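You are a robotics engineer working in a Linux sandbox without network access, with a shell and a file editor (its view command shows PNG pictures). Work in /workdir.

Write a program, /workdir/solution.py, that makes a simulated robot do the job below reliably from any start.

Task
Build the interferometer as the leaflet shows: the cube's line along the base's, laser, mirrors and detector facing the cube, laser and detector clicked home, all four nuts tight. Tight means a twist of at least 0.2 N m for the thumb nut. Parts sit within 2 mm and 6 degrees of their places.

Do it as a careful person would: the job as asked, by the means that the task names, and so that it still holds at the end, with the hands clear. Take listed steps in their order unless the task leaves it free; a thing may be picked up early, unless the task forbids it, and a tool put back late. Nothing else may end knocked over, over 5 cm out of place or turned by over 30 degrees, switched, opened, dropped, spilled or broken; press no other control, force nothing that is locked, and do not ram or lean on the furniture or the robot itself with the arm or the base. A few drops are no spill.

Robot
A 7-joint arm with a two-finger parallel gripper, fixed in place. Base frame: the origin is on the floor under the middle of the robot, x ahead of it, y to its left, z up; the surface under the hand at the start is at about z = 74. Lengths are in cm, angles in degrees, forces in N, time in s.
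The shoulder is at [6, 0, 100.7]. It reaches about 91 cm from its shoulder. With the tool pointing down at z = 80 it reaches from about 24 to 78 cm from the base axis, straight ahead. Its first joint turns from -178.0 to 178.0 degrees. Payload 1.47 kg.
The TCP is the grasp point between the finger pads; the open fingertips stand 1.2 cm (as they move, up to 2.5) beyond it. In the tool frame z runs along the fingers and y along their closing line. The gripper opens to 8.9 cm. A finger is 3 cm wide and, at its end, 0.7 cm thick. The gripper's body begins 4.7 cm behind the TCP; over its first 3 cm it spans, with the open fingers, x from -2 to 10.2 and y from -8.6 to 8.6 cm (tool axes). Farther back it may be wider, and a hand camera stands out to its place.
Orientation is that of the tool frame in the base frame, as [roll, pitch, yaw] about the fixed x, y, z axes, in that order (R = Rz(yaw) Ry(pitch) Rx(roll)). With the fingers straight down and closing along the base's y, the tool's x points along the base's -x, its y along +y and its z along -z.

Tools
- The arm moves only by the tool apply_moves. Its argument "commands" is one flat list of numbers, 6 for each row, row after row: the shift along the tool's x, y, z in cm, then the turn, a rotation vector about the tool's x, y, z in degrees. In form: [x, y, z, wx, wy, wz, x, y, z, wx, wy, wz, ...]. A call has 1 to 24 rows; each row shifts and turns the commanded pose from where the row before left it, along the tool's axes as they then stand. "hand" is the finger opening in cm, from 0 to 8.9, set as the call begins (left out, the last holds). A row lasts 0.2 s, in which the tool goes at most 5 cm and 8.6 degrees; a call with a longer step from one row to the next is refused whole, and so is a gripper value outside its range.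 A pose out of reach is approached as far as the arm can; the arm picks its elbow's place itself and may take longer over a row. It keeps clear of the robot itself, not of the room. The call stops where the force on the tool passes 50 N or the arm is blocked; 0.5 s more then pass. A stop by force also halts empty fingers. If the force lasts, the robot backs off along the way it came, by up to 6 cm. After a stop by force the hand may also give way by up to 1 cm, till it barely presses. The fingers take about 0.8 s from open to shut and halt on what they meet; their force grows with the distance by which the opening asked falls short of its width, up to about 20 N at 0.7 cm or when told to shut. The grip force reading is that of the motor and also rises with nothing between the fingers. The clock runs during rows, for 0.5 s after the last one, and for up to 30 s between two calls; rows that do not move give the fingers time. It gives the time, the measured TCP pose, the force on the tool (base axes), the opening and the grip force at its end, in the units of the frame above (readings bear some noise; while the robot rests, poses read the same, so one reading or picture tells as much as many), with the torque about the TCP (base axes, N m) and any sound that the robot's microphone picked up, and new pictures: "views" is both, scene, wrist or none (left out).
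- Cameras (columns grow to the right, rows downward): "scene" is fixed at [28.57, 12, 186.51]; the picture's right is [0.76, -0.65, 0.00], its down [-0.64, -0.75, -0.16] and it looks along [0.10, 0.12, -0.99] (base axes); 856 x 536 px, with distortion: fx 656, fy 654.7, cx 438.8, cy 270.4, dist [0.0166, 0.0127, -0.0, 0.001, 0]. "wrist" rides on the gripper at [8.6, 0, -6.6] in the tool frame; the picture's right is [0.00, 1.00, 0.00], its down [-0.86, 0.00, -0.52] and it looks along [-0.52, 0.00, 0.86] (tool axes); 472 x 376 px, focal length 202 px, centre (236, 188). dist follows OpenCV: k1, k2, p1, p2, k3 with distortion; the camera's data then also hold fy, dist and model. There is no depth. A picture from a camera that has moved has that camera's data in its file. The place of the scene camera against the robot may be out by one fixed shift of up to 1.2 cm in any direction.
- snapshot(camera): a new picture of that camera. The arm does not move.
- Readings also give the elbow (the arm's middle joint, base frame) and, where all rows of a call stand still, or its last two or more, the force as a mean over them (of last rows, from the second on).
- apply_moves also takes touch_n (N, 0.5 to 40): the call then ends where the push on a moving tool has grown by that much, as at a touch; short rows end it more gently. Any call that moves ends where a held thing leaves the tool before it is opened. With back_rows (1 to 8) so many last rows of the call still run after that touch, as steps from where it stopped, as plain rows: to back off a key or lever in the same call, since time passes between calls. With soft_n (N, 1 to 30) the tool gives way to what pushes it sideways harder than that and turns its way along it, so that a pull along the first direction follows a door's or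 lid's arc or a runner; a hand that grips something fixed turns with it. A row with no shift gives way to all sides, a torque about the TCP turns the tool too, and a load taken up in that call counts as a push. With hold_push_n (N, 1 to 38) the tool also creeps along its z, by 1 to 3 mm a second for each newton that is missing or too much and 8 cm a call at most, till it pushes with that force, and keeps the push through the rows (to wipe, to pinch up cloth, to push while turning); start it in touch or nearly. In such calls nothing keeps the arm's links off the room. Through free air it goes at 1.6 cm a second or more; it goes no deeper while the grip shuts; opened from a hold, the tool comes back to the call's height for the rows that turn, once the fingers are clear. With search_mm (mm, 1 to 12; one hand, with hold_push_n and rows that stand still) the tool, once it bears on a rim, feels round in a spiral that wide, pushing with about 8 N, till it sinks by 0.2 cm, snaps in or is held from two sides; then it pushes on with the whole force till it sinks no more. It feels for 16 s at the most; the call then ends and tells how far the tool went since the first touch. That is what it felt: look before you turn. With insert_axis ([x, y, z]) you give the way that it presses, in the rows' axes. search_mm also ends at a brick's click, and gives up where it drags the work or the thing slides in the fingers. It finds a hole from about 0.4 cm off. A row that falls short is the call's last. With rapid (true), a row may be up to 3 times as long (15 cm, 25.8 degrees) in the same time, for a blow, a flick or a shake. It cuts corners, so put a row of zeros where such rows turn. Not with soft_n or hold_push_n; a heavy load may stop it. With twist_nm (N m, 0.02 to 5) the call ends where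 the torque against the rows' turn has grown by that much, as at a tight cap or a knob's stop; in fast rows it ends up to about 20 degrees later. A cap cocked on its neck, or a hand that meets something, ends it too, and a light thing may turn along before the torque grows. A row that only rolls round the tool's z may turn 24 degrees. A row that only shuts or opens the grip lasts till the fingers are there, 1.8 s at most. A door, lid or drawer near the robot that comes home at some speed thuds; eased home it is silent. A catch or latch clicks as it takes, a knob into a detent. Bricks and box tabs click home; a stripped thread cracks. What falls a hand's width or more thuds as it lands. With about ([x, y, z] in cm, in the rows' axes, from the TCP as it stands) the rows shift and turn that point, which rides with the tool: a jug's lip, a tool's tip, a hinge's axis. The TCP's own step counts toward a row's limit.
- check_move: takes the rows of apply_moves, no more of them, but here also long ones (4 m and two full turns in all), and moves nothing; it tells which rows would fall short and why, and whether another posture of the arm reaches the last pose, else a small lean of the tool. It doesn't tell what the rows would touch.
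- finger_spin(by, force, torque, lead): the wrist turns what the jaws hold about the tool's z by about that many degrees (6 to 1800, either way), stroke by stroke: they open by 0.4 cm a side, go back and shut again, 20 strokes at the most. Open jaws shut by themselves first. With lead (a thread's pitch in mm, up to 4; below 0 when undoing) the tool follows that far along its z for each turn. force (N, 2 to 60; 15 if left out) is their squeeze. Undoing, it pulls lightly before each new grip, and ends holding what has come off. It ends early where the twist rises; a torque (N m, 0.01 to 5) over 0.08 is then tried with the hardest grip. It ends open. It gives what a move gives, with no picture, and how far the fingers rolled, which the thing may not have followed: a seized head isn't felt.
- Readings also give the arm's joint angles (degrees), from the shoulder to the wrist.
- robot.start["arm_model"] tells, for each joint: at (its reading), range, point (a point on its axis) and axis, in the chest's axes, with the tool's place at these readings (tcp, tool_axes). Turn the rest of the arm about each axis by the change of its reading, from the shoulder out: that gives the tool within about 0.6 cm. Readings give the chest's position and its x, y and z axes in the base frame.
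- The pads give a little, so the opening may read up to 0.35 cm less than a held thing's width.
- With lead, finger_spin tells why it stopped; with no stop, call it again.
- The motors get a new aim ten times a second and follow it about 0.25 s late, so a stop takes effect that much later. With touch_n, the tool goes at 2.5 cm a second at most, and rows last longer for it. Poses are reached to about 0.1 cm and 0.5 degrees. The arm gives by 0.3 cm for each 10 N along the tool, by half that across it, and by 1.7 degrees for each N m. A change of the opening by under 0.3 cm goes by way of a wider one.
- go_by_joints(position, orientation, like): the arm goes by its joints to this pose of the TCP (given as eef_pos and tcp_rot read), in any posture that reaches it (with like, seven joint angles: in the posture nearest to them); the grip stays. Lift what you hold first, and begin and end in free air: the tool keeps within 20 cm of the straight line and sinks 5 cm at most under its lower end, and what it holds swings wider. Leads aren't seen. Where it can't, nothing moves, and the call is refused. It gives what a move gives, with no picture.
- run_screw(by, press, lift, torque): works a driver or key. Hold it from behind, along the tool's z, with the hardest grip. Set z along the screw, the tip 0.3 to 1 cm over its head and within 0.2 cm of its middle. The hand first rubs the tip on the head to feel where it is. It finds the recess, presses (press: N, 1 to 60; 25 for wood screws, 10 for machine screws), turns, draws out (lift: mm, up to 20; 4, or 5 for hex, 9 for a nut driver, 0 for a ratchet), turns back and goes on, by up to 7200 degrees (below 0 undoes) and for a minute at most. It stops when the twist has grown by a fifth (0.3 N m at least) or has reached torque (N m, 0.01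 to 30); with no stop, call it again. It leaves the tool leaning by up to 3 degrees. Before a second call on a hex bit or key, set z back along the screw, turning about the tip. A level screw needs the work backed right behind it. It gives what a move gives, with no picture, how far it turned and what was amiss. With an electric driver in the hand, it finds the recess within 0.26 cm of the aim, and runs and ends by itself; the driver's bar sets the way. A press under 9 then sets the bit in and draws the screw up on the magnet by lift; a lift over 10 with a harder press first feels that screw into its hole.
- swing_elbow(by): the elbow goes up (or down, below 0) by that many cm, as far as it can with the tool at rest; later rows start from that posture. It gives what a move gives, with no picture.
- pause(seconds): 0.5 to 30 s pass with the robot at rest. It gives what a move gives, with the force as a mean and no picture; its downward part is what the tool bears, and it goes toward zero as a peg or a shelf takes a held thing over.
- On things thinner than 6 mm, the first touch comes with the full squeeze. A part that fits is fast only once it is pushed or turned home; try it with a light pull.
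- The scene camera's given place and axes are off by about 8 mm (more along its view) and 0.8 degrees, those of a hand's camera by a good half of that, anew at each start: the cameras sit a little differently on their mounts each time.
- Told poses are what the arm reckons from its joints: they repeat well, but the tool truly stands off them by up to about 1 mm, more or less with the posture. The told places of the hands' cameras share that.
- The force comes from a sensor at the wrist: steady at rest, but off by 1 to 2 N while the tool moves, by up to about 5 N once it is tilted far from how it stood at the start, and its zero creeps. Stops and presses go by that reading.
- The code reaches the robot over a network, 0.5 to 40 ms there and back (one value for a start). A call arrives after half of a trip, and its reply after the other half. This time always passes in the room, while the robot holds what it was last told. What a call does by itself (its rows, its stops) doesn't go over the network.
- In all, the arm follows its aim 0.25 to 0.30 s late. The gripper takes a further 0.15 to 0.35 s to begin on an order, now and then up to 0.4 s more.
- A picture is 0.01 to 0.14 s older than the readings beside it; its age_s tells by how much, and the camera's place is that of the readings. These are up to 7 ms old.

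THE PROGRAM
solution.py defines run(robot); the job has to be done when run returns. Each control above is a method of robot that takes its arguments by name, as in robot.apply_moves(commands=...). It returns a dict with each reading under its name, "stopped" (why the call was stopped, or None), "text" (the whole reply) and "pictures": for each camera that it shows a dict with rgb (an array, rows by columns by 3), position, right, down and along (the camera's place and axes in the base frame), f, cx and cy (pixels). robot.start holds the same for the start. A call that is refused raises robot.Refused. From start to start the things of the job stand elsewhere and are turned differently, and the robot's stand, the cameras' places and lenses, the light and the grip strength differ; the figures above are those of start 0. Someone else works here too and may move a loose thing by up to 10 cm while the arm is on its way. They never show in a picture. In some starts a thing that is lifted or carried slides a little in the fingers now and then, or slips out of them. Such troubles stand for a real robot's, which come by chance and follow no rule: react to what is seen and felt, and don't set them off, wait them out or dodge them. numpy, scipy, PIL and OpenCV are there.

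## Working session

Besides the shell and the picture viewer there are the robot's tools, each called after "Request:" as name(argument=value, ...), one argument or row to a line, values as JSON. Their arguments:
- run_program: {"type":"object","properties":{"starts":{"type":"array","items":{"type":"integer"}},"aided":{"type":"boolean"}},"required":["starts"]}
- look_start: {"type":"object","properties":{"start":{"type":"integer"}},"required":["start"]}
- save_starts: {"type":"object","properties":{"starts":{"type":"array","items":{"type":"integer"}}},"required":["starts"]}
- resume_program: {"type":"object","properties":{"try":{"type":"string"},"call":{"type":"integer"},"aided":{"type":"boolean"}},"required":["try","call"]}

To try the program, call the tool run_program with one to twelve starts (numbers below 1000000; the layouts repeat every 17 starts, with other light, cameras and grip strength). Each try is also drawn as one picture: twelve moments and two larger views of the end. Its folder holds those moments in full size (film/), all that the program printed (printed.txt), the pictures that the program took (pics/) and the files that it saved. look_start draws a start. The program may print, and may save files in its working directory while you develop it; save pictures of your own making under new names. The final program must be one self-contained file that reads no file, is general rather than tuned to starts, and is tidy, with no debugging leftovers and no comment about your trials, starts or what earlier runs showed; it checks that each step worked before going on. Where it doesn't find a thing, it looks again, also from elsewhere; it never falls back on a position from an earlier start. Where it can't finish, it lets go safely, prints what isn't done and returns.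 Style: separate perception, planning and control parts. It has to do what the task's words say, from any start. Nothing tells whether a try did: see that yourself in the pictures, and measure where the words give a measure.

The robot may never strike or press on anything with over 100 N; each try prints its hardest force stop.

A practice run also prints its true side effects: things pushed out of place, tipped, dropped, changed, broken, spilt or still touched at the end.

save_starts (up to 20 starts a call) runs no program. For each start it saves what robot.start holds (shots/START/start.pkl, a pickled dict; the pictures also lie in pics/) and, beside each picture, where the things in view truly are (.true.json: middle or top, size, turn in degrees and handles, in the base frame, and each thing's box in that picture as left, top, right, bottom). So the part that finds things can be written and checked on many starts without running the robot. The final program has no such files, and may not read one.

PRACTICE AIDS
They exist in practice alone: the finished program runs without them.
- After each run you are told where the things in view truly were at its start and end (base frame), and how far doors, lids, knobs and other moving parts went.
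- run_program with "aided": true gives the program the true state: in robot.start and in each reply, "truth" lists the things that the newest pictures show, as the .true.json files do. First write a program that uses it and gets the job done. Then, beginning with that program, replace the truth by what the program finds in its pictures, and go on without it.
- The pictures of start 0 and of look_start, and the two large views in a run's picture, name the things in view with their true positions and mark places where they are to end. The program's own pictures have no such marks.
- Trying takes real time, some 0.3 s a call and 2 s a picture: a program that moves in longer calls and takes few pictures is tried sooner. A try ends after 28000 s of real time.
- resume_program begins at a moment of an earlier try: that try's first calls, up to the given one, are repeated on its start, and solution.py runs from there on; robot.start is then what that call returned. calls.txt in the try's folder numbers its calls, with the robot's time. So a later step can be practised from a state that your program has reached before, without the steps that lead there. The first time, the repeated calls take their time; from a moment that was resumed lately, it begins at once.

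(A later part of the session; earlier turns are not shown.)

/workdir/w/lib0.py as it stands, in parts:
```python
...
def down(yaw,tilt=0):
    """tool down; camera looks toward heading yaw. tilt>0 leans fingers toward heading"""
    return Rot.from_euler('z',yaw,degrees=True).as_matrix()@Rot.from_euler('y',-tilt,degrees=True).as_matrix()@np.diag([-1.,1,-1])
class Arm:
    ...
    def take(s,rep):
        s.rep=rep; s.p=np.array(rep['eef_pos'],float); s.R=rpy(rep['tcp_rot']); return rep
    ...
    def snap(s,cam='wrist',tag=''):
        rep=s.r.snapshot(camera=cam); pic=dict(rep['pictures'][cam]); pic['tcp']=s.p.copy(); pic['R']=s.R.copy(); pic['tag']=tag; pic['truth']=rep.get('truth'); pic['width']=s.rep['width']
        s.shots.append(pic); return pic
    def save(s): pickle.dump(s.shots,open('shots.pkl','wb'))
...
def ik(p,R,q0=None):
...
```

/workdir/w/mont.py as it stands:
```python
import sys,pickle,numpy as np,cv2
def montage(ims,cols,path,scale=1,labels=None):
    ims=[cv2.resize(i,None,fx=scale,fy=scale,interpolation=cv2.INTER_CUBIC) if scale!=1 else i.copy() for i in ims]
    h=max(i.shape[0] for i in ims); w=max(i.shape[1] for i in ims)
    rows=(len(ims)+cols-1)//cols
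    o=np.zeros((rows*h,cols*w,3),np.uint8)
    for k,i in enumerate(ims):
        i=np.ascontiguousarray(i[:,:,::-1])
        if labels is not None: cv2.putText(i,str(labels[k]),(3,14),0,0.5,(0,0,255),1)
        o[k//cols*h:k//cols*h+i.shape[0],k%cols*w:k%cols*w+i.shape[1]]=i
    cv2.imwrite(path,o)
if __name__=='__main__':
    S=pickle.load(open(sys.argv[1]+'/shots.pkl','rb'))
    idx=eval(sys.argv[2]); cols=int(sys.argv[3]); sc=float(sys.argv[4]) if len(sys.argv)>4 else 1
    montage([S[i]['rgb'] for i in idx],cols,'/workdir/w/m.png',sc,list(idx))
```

View /workdir/w/m.png

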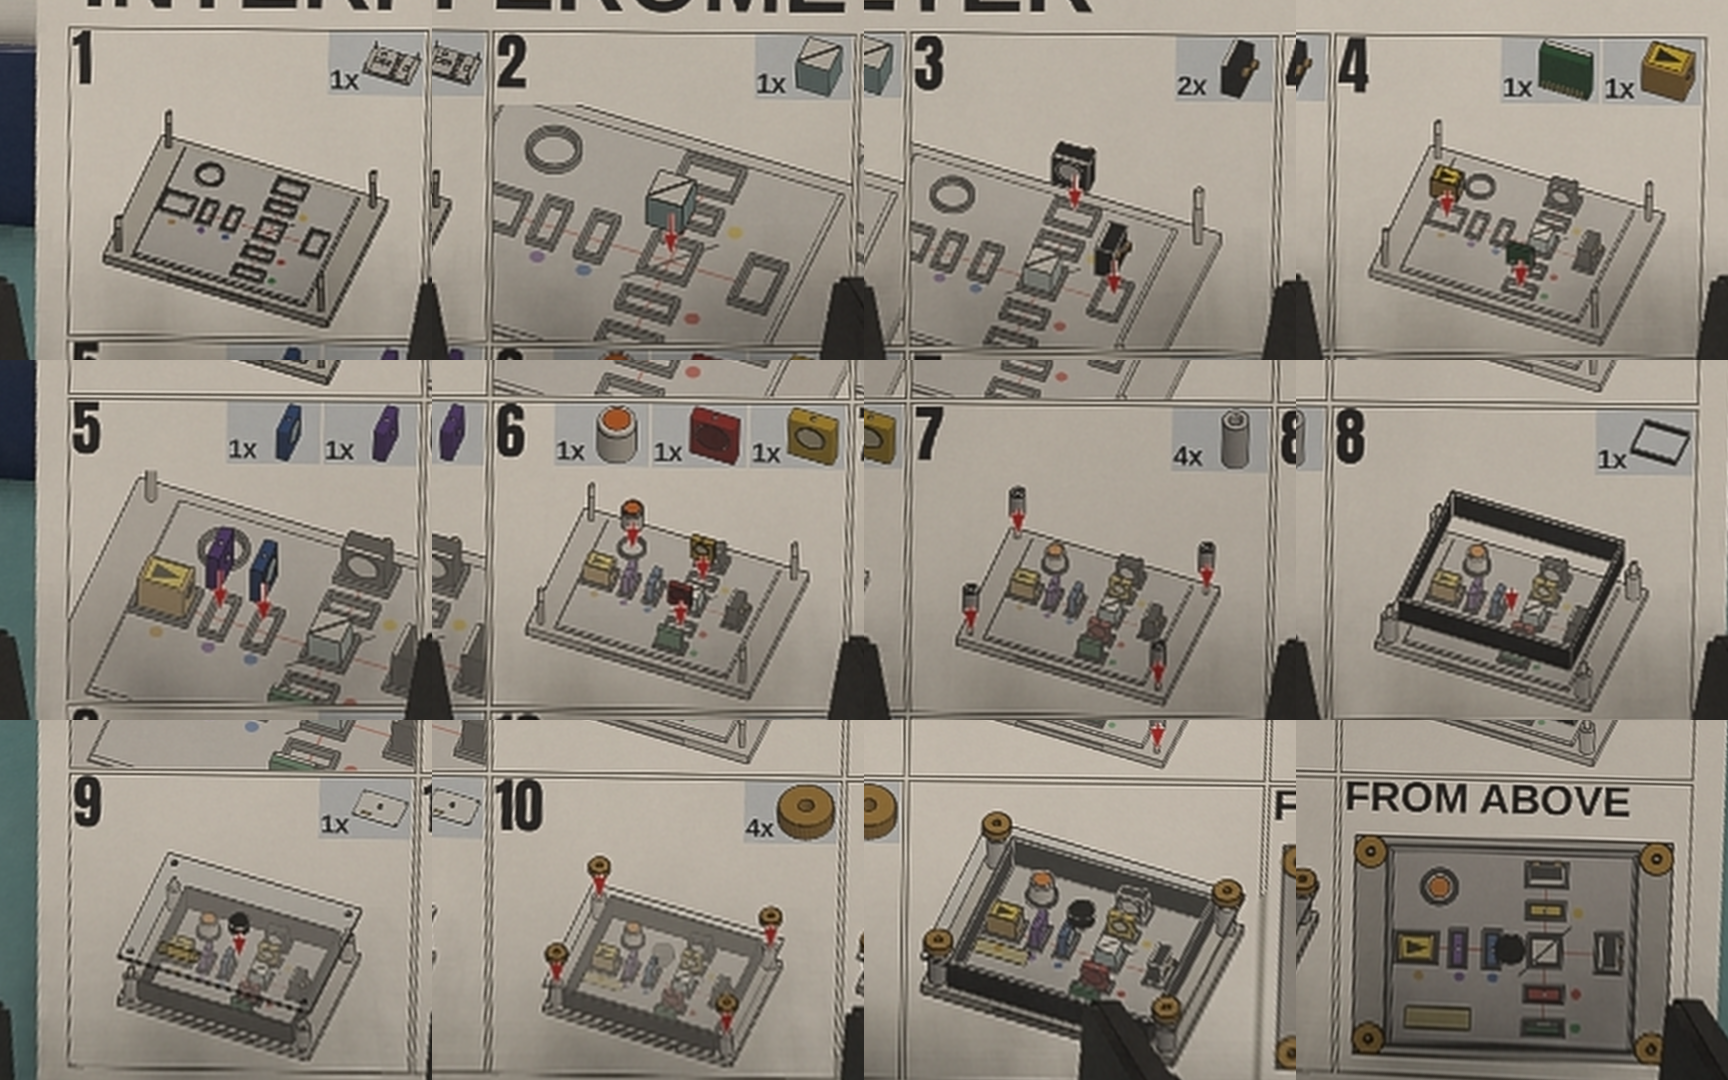

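```bash
cd /workdir
python3 w/mont.py runs/004_start0 "[13,14,15,16,17,18]" 3 1.25
```

```text
(no output)
```

View /workdir/w/m.png

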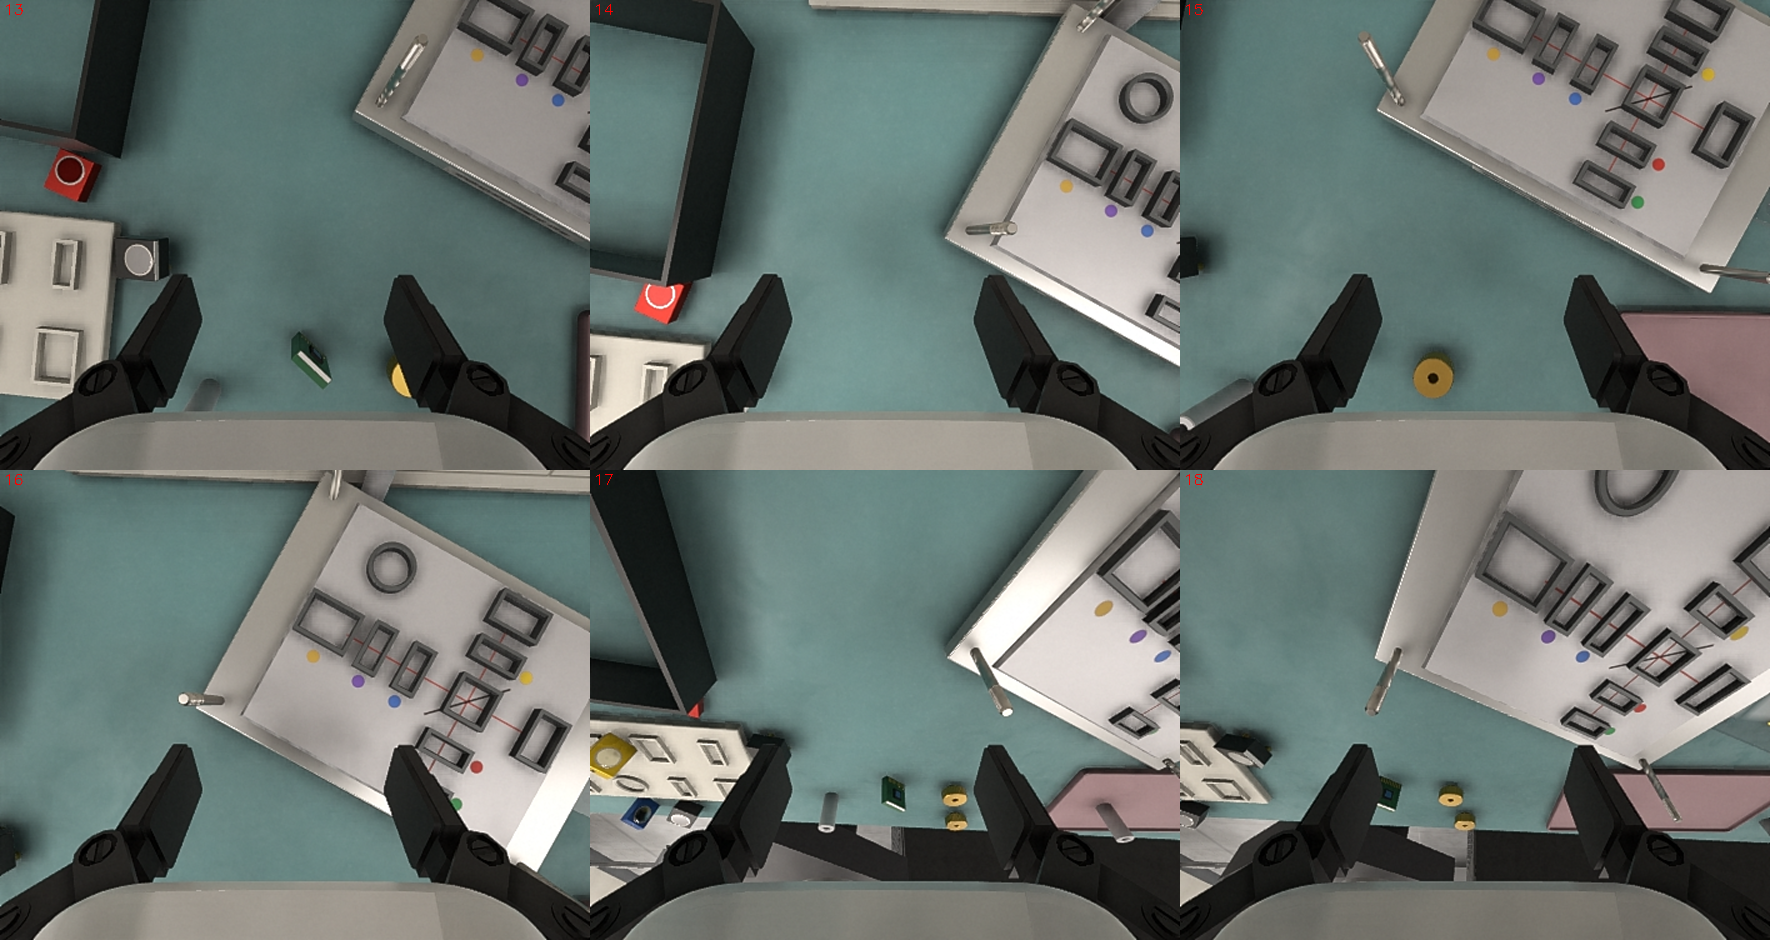

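```bash
cd /workdir
cat w/lib0.py > solution.py; cat >> solution.py <<'E'
import time
def run(robot):
    a=Arm(robot); t0=time.time()
    T=robot.start['truth']
    c=np.array([50.1,29.3,75]) if robot.start['eef_pos'][1]<0 else None
    if c is None:
        import cv2
        p=robot.start['pictures']['scene']; r=p['along']+p['right']*(413-p['cx'])/p['f']+p['down']*(218-p['cy'])/p['f']; c=p['position']+r*(75-p['position'][2])/r[2]
    def view(t,h,back,z,tilt=0,tag=''):
        az=math.degrees(math.atan2(t[1],t[0]-6)); R=down(az+180+h,tilt)
        d=np.array([math.cos(math.radians(az+180+h)),math.sin(math.radians(az+180+h)),0])
        cam=np.array([t[0],t[1],z])-d*back
        p=cam-R@np.array([8.6,0,-6.6])
        q=ik(p,R)
        if q is None: return
        try: a.take(robot.go_by_joints(position=[float(x) for x in p],orientation=[float(x) for x in Rot.from_matrix(R).as_euler('xyz',degrees=True)],like=[float(x) for x in q]))
        except robot.Refused as e: print(e); return
        if a.rep['stopped']: print(a.rep['stopped'])
        a.take(robot.pause(seconds=0.5)); a.snap(tag=tag)
    for h,back,z,tilt in [(0,2,96,-25),(0,8,93,0),(90,8,93,0),(160,8,93,0),(-90,8,93,0),(-160,8,93,0),(0,14,90,20),(90,0,95,-30),(-90,14,90,20),(45,6,91,0),(-45,6,91,0)]:
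        view(c,h,back,z,tilt,'base')
    print(time.time()-t0,a.rep['t'])
    seen=0
    for t in T:
        if t['name']=='corner sleeve':
            seen+=1
            if seen>1: continue
        big=t['size'][0]>10
        for h in ((0,150) if big else (0,90,170,-90)):
            view(t['centre'],h,7,96 if big else 88.5,0,t['name'])
    print(time.time()-t0,a.rep['t'])
    a.save()
E
```

```text
(no output)
```

Request:
run_program(
  starts=[0,1],
  aided=true,
)

```text
start 0: the program ran to its end; ended at 256 s after 177 calls; force stops 0; side effects: none; picture: runs/005_start0/film.png
truly, at the start (base frame, cm): beam splitter cube middle [22.3, 58.4, 75.1], turned 139.0 degrees; aperture slide middle [8.1, 54.6, 75.4], turned 159.0 degrees; lens slide middle [15.3, 36.9, 75.4], turned -31.0 degrees; mirror mount middle [35.1, 34.1, 74.9], turned -10.0 degrees; mirror mount middle [17.9, 33.5, 74.9], turned -135.0 degrees; wave plate slide middle [26.2, 42.4, 76.2], turned -16.0 degrees; filter slide middle [34.6, 41.4, 74.4], turned -169.0 degrees; drying cartridge middle [24.6, 50.1, 75.1], turned -45.0 degrees; housing wall middle [37.5, 53.0, 75.8], turned -50.0 degrees; clear lid middle [73.0, 14.3, 75.3], turned -49.0 degrees; corner sleeve middle [32.3, 24.5, 75.8], turned -38.0 degrees; corner sleeve middle [63.1, 35.8, 75.8], turned 38.0 degrees; corner sleeve middle [55.4, 3.7, 76.2], turned -71.0 degrees; corner sleeve middle [69.7, -13.7, 75.8], turned -172.0 degrees; laser module middle [20.8, 44.9, 76.1], turned -142.0 degrees; detector module middle [39.5, 22.5, 75.4], turned -83.0 degrees
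truly, at the end (base frame, cm): beam splitter cube middle [22.3, 58.4, 75.1], turned 139.0 degrees; aperture slide middle [8.1, 54.6, 75.4], turned 159.0 degrees; lens slide middle [15.3, 36.9, 75.4], turned -31.0 degrees; mirror mount middle [35.1, 34.1, 74.9], turned -10.0 degrees; mirror mount middle [17.9, 33.5, 74.9], turned -135.0 degrees; wave plate slide middle [26.2, 42.4, 76.2], turned -16.0 degrees; filter slide middle [34.6, 41.4, 74.4], turned -169.0 degrees; drying cartridge middle [24.6, 50.1, 75.1], turned -45.0 degrees; housing wall middle [37.5, 53.0, 75.8], turned -50.0 degrees; clear lid middle [73.0, 14.3, 75.3], turned -49.0 degrees; corner sleeve middle [32.3, 24.5, 75.8], turned -38.0 degrees; corner sleeve middle [63.1, 35.8, 75.8], turned 38.0 degrees; corner sleeve middle [55.4, 3.7, 76.2], turned -71.0 degrees; corner sleeve middle [69.7, -13.7, 75.8], turned -172.0 degrees; laser module middle [20.8, 44.9, 76.1], turned -142.0 degrees; detector module middle [39.5, 22.5, 75.4], turned -83.0 degrees
34.98335599899292 46.2
178.89845275878906 256.4

start 1: the program ran to its end; ended at 210 s after 147 calls; force stops 0; side effects: none; picture: runs/005_start1/film.png
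truly, at the start (base frame, cm): beam splitter cube middle [18.2, 40.0, 75.1], turned 178.0 degrees; aperture slide middle [46.1, 53.1, 75.4], turned -173.0 degrees; lens slide middle [21.4, 69.9, 75.4], turned 177.0 degrees; mirror mount middle [32.6, 38.7, 76.2], turned -137.0 degrees; mirror mount middle [13.7, 44.7, 75.4], turned -126.0 degrees; wave plate slide middle [42.1, 43.3, 75.4], turned -127.0 degrees; filter slide middle [18.9, 63.6, 75.4], turned 153.0 degrees; drying cartridge middle [33.8, 27.0, 75.3], turned 10.0 degrees; housing wall middle [40.5, 66.2, 75.8], turned -125.0 degrees; clear lid middle [80.2, 15.6, 75.3], turned -49.0 degrees; corner sleeve middle [59.8, 48.3, 75.8], turned 160.0 degrees; corner sleeve middle [57.7, -0.9, 75.8], turned 31.0 degrees; corner sleeve middle [73.9, -13.6, 75.8], turned -40.0 degrees; corner sleeve middle [67.1, 7.9, 76.2], turned -176.0 degrees; laser module middle [53.4, 53.7, 75.3], turned 138.0 degrees; detector module middle [46.1, 47.0, 75.4], turned 0.0 degrees
truly, at the end (base frame, cm): beam splitter cube middle [18.2, 40.0, 75.1], turned 178.0 degrees; aperture slide middle [46.1, 53.1, 75.4], turned -173.0 degrees; lens slide middle [21.4, 69.9, 75.4], turned 177.0 degrees; mirror mount middle [32.6, 38.7, 76.2], turned -137.0 degrees; mirror mount middle [13.7, 44.7, 75.4], turned -126.0 degrees; wave plate slide middle [42.1, 43.3, 75.4], turned -127.0 degrees; filter slide middle [18.9, 63.6, 75.4], turned 153.0 degrees; drying cartridge middle [33.8, 27.0, 75.3], turned 10.0 degrees; housing wall middle [40.5, 66.2, 75.8], turned -125.0 degrees; clear lid middle [80.2, 15.6, 75.3], turned -49.0 degrees; corner sleeve middle [59.8, 48.3, 75.8], turned 160.0 degrees; corner sleeve middle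 [57.7, -0.9, 75.8], turned 31.0 degrees; corner sleeve middle [73.9, -13.6, 75.8], turned -40.0 degrees; corner sleeve middle [67.1, 7.9, 76.2], turned -176.0 degrees; laser module middle [53.4, 53.7, 75.3], turned 138.0 degrees; detector module middle [46.1, 47.0, 75.4], turned 0.0 degrees
33.939053535461426 43.5
157.81518864631653 210.2
```

```bash
cd /workdir; cat > w/crops.py <<'E'
import sys; sys.path.insert(0,'w')
from mont import *
def proj(p,X):
    d=X-p['position']; w=d@p['along']; return p['cx']+p['f']*(d@p['right'])/w,p['cy']+p['f']*(d@p['down'])/w
ims=[];lab=[]
for r,names in (('005_start1',None),('005_start0',('mirror mount','filter slide','drying cartridge','laser module','detector module','beam splitter cube'))):
  S=pickle.load(open(f'runs/{r}/shots.pkl','rb'))
  for i,p in enumerate(S):
    if p['tag'] in('base','housing wall','clear lid') or (names and p['tag'] not in names): continue
    ts=[t for t in p['truth'] if t['name']==p['tag']]
    if not ts: continue
    uv=[proj(p,np.array(t['centre'])) for t in ts]; u,v=min(uv,key=lambda q:np.hypot(q[0]-236,q[1]-175))
    u,v=int(u),int(v); ims.append(p['rgb'][v-35:v+35,u-35:u+35]); lab.append(r[-1]+':%d'%i)
montage(ims,10,'w/m.png',2.6,lab)
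E
python3 w/crops.py
```

```text
(no output)
```

View /workdir/w/m.png

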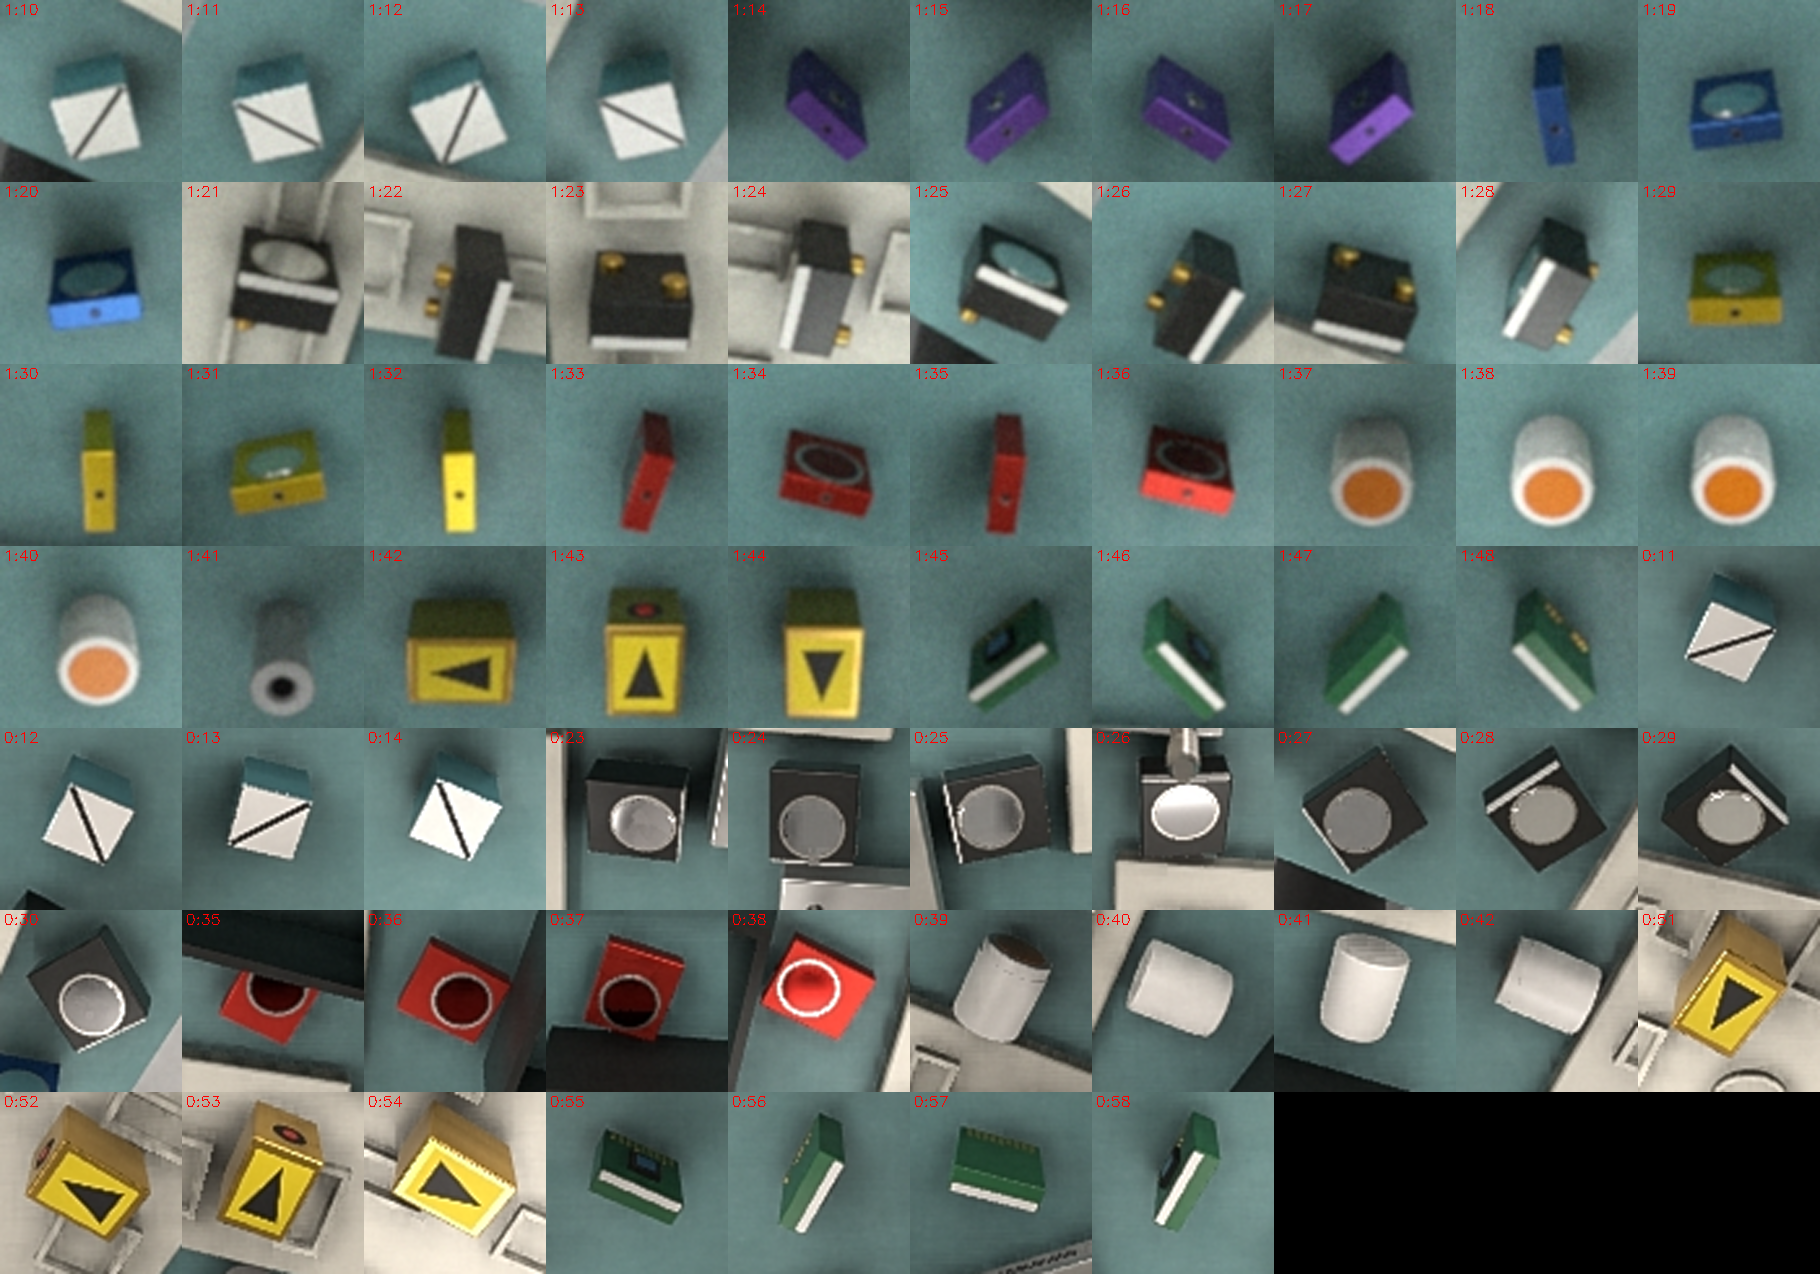

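```bash
cd /workdir; ls -la --time-style=full-iso runs/005_start0/printed.txt runs/005_start1/printed.txt runs/005_start?/pics/000_scene.png; cat > w/cal0.py <<'E'
import sys; sys.path.insert(0,'w')
from mont import *
from scipy.optimize import least_squares
from scipy.spatial.transform import Rotation as Rot
np.set_printoptions(precision=3,suppress=True,linewidth=150)
def axes(p): return np.array([p['right'],p['down'],p['along']]).T
def cam(p,h):
    A=axes(p); return p['position']+A@h[:3],A@Rot.from_rotvec(h[3:6]).as_matrix(),p['f']*(1+h[6])
def proj(p,h,X):
    o,A,f=cam(p,h); d=(X-o)@A; return np.stack([p['cx']+f*d[...,0]/d[...,2],p['cy']+f*d[...,1]/d[...,2]],-1)
def dots(p):
    im=p['rgb'].astype('f4')+5; L=np.log(im); bg=cv2.medianBlur(p['rgb'],21).astype('f4')+5; D=L-np.log(bg); D-=D.mean(2,keepdims=True)
    grey=np.ptp(np.log(bg),axis=2)<0.2
    m=(np.linalg.norm(D,axis=2)>0.13)&grey
    n,lab,st,ce=cv2.connectedComponentsWithStats(m.astype('u1')); out=[]
    for k in range(1,n):
        x,y,w,h,a=st[k]
        if 15<a<200 and a>0.55*w*h and max(w,h)<2.2*min(w,h):
            mm=cv2.dilate((lab==k).astype('u1'),np.ones((3,3)))>0; yy,xx=np.nonzero(mm)
            C=im[mm]-bg[mm]; C-=C.mean(1,keepdims=True); d=C.mean(0); wt=np.clip(C@d/np.percentile(C@d,75),0,1)
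            out.append((wt@xx/wt.sum(),wt@yy/wt.sum(),np.median(im[lab==k],0),a))
    return out
def onz(p,uv,z):
    r=axes(p)@[(uv[0]-p['cx'])/p['f'],(uv[1]-p['cy'])/p['f'],1]; return p['position']+r*(z-p['position'][2])/r[2]
def calib(run,freef=False):
    S=[p for p in pickle.load(open(f'runs/{run}/shots.pkl','rb')) if p['tag']=='base']
    D=[dots(p) for p in S]; X0=np.array([onz(S[0],d[:2],75.3) for d in D[0]])
    c=np.median(X0,0); k=np.linalg.norm(X0-c,axis=1)<11; X0=X0[k]; cols=[d[2] for d,kk in zip(D[0],k) if kk]
    obs=[]
    for i,(p,dd) in enumerate(zip(S,D)):
        for d in dd:
            x=onz(p,d[:2],75.3); e=np.linalg.norm(X0-x,axis=1)+np.array([np.std(np.log(d[2]/cc)) for cc in cols])*5; j=e.argmin()
            if e[j]<2.2: obs.append((i,j,d[0],d[1]))
    def res(x):
        h=x[:7].copy(); 
        if not freef: h[6]=0
        X=np.c_[x[8:].reshape(-1,2),np.full(len(X0),x[7])]
        return np.concatenate([proj(S[i],h,X[j])-(u,v) for i,j,u,v in obs])
    r=least_squares(res,np.r_[np.zeros(7),75.3,X0[:,:2].ravel()],loss='soft_l1',f_scale=0.3)
    return S,r,obs,cols
if __name__=='__main__':
  for run in('005_start0','005_start1'):
   for ff in (0,1):
    S,r,obs,cols=calib(run,ff); x=r.x
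    print(run,len(obs),'rms',np.sqrt(np.mean(r.fun**2)).round(3),np.median(abs(r.fun)).round(3),x[:3],np.degrees(x[3:6]),x[6].round(4),'z',x[7].round(3))
   print(np.c_[x[8:].reshape(-1,2),cols])
   print([(i,r.fun.reshape(-1,2)[[o[0]==i for o in obs]].mean(0).round(2).tolist()) for i in range(len(S))])
   p=S[1];print(p['R'].T@(p['position']-p['tcp']),p['R'].T@axes(p))
E
python3 w/cal0.py
```

```text
-rw-r--r-- 1 agent agent 638053 1970-01-01 00:00:00.000000000 +0000 runs/005_start0/pics/000_scene.png
-rw-r--r-- 1 agent agent     48 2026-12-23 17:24:23.389895736 +0000 runs/005_start0/printed.txt
-rw-r--r-- 1 agent agent 658380 1970-01-01 00:00:00.000000000 +0000 runs/005_start1/pics/000_scene.png
-rw-r--r-- 1 agent agent     49 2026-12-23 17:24:04.393895042 +0000 runs/005_start1/printed.txt
005_start0 65 rms 0.173 0.103 [ 0.104  0.403 -0.68 ] [-0.208  0.135 -0.168] 4.3452 z 75.748
005_start0 65 rms 0.168 0.1 [ 0.105  0.415 -0.584] [-0.18   0.137 -0.181] -0.0075 z 75.745
[[ 56.265  27.88  186.    162.     92.   ]
 [ 51.845  23.474 160.     77.     70.   ]
 [ 48.069  28.721  85.    107.    148.   ]
 [ 46.265  30.519 117.5    91.    140.   ]
 [ 44.056  32.739 177.    150.     98.   ]
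 [ 49.989  21.624  79.5   132.     86.5  ]]
[(0, [0.34, -0.13]), (1, [0.07, -0.02]), (2, [-0.05, 0.04]), (3, [-0.09, -0.17]), (4, [0.11, 0.16]), (5, [-0.03, 0.18]), (6, [-0.35, -0.14]), (7, [-0.12, 0.07]), (8, [-0.02, 0.03]), (9, [0.08, -0.17]), (10, [0.06, 0.09])]
[ 8.653  0.028 -6.58 ] [[ 0.    -0.856 -0.516]
 [ 1.     0.     0.001]
 [-0.    -0.516  0.856]]
005_start1 59 rms 0.156 0.083 [-0.179 -0.339  0.23 ] [0.035 0.413 0.081] -1.3154 z 75.787
005_start1 59 rms 0.153 0.078 [-0.179 -0.324  0.288] [0.08  0.417 0.07 ] -0.0049 z 75.788
[[ 59.812  31.42  181.5   165.     92.   ]
 [ 51.657  32.329  99.    121.    166.   ]
 [ 55.381  27.084 173.    104.    101.   ]
 [ 49.88   34.13  122.5   105.5   157.5  ]
 [ 47.706  36.355 186.5   164.5   119.5  ]
 [ 53.519  25.263  91.    146.    100.   ]]
[(0, [-0.08, -0.03]), (1, [0.01, -0.04]), (2, [-0.08, 0.06]), (3, [0.05, 0.09]), (4, [0.04, 0.01]), (5, [-0.1, -0.13]), (6, [0.03, 0.03]), (7, [0.2, 0.06]), (8, [0.11, -0.02]), (9, [-0.2, 0.01])]
[ 8.659  0.056 -6.575] [[-0.001 -0.856 -0.517]
 [ 1.    -0.001 -0.001]
 [ 0.    -0.517  0.856]]
```

```bash
cd /workdir; cat > w/cal1.py <<'E'
from cal0 import *
S,r,obs,cols=calib('005_start0'); h=r.x[:7].copy(); h[6]=0; X=r.x[8:].reshape(-1,2)
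u=X[2]-X[4]; u/=np.linalg.norm(u); v=X[1]-X[5]; v/=np.linalg.norm(v); print(np.degrees(np.arctan2(u[1],u[0])),np.degrees(np.arctan2(v[1],v[0]))-90)
a=np.arctan2(u[1],u[0]); u=np.array([np.cos(a),np.sin(a)]); v=np.array([-u[1],u[0]])
O=X[4]+u*7.05+v*2.0
print((X-O)@np.array([u,v]).T)
def ortho(p,z,ext=(-13,13,-9.5,9.5),s=60):
    a,b=np.meshgrid(np.arange(ext[0],ext[1],1/s),np.arange(ext[3],ext[2],-1/s))
    P=np.dstack([O+a[...,None]*u+b[...,None]*v,np.full(a.shape,z)]); q=proj(p,h,P).astype('f4')
    return cv2.remap(p['rgb'],q[...,0],q[...,1],cv2.INTER_CUBIC)
if __name__=='__main__':
    im=ortho(S[0],75.75)
    for k in range(-13,13): cv2.line(im,((k+13)*60,0),((k+13)*60,12),(255,0,0),1); cv2.putText(im,str(k),((k+13)*60-8,26),0,.45,(255,0,0))
    for k in range(-9,10): cv2.line(im,(0,int((9.5-k)*60)),(12,int((9.5-k)*60)),(255,0,0),1); cv2.putText(im,str(k),(14,int((9.5-k)*60)+4),0,.45,(255,0,0))
    montage([im],1,'w/m.png')
    print((S[0]['position'][:2]-O)@np.array([u,v]).T,S[0]['position'])
E
python3 w/cal1.py
```

```text
-45.03788793158322 -45.097756129309765
[[ 4.989  3.191]
 [ 4.983 -3.037]
 [-1.384 -2.   ]
 [-3.925 -2.006]
 [-7.05  -2.   ]
 [ 4.98  -5.652]]
[0.048 1.864] [51.82 30.44 96.  ]
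```

View /workdir/w/m.png

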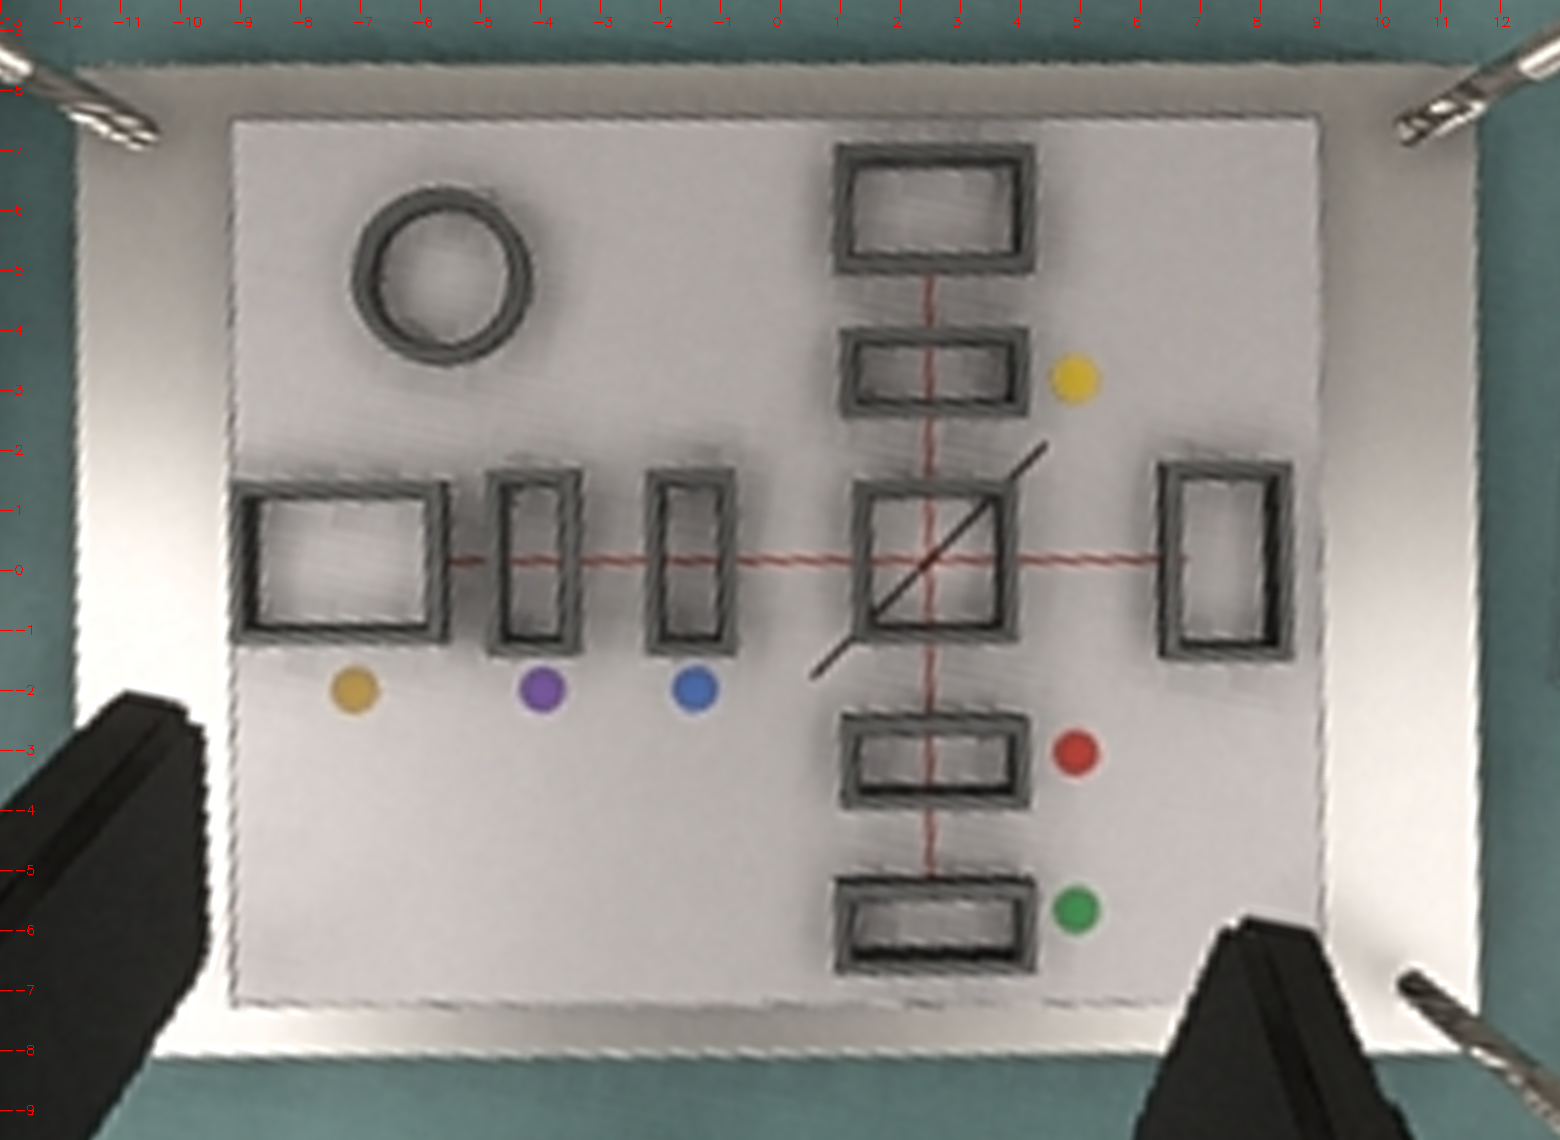

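```bash
cd /workdir
python3 - <<'E'
import sys; sys.path.insert(0,'w')
from mont import *
ims=[]
for s in range(17):
    p=pickle.load(open(f'shots/{s}/start.pkl','rb'))['pictures']['wrist']; im=p['rgb']; ims.append(im)
    f=im.astype(float)+1; L=np.log(f); m=(L[...,1]-L[...,0]>0.2)&(abs(L[...,1]-L[...,2])<0.2)&(f[...,1]>50)
    print(s,np.median(im[m],0),m.mean().round(2),np.median(im[350:372,180:290].reshape(-1,3),0),np.std(np.diff(f[355:372,200:270,1],axis=1)).round(2))
montage(ims[1:],4,'w/m.png',0.85,list(range(1,17)))
E
```

```text
0 [ 94. 123. 119.] 0.22 [154. 150. 144.] 1.14
1 [101. 137. 135.] 0.36 [115. 126. 121.] 9.87
2 [ 83. 112. 113.] 0.35 [168. 167. 167.] 2.54
3 [ 91. 124. 125.] 0.44 [178. 181. 183.] 1.33
4 [ 81. 106. 110.] 0.19 [120. 120. 125.] 5.51
5 [77. 99. 95.] 0.27 [161. 152. 145.] 1.27
6 [ 85. 115. 118.] 0.44 [28. 35. 53.] 15.32
7 [102. 137. 126.] 0.25 [159.  159.  143.5] 1.32
8 [ 82. 105. 103.] 0.26 [162. 154. 149.] 38.1
9 [76. 98. 99.] 0.4 [28. 32. 47.] 14.41
10 [ 91. 123. 123.] 0.37 [115.5 118.  117. ] 19.31
11 [ 88. 122. 129.] 0.28 [64. 63. 67.] 15.82
12 [127. 163. 161.] 0.27 [248. 239. 235.] 1.19
13 [ 90. 123. 127.] 0.25 [130.  134.5 138. ] 1.73
14 [ 93. 117. 107.] 0.19 [93.5 83.5 54. ] 19.78
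15 [ 83. 110. 109.] 0.34 [71.  93.  92.5] 12.84
16 [111. 142. 135.] 0.22 [216. 206. 187.] 14.09
```

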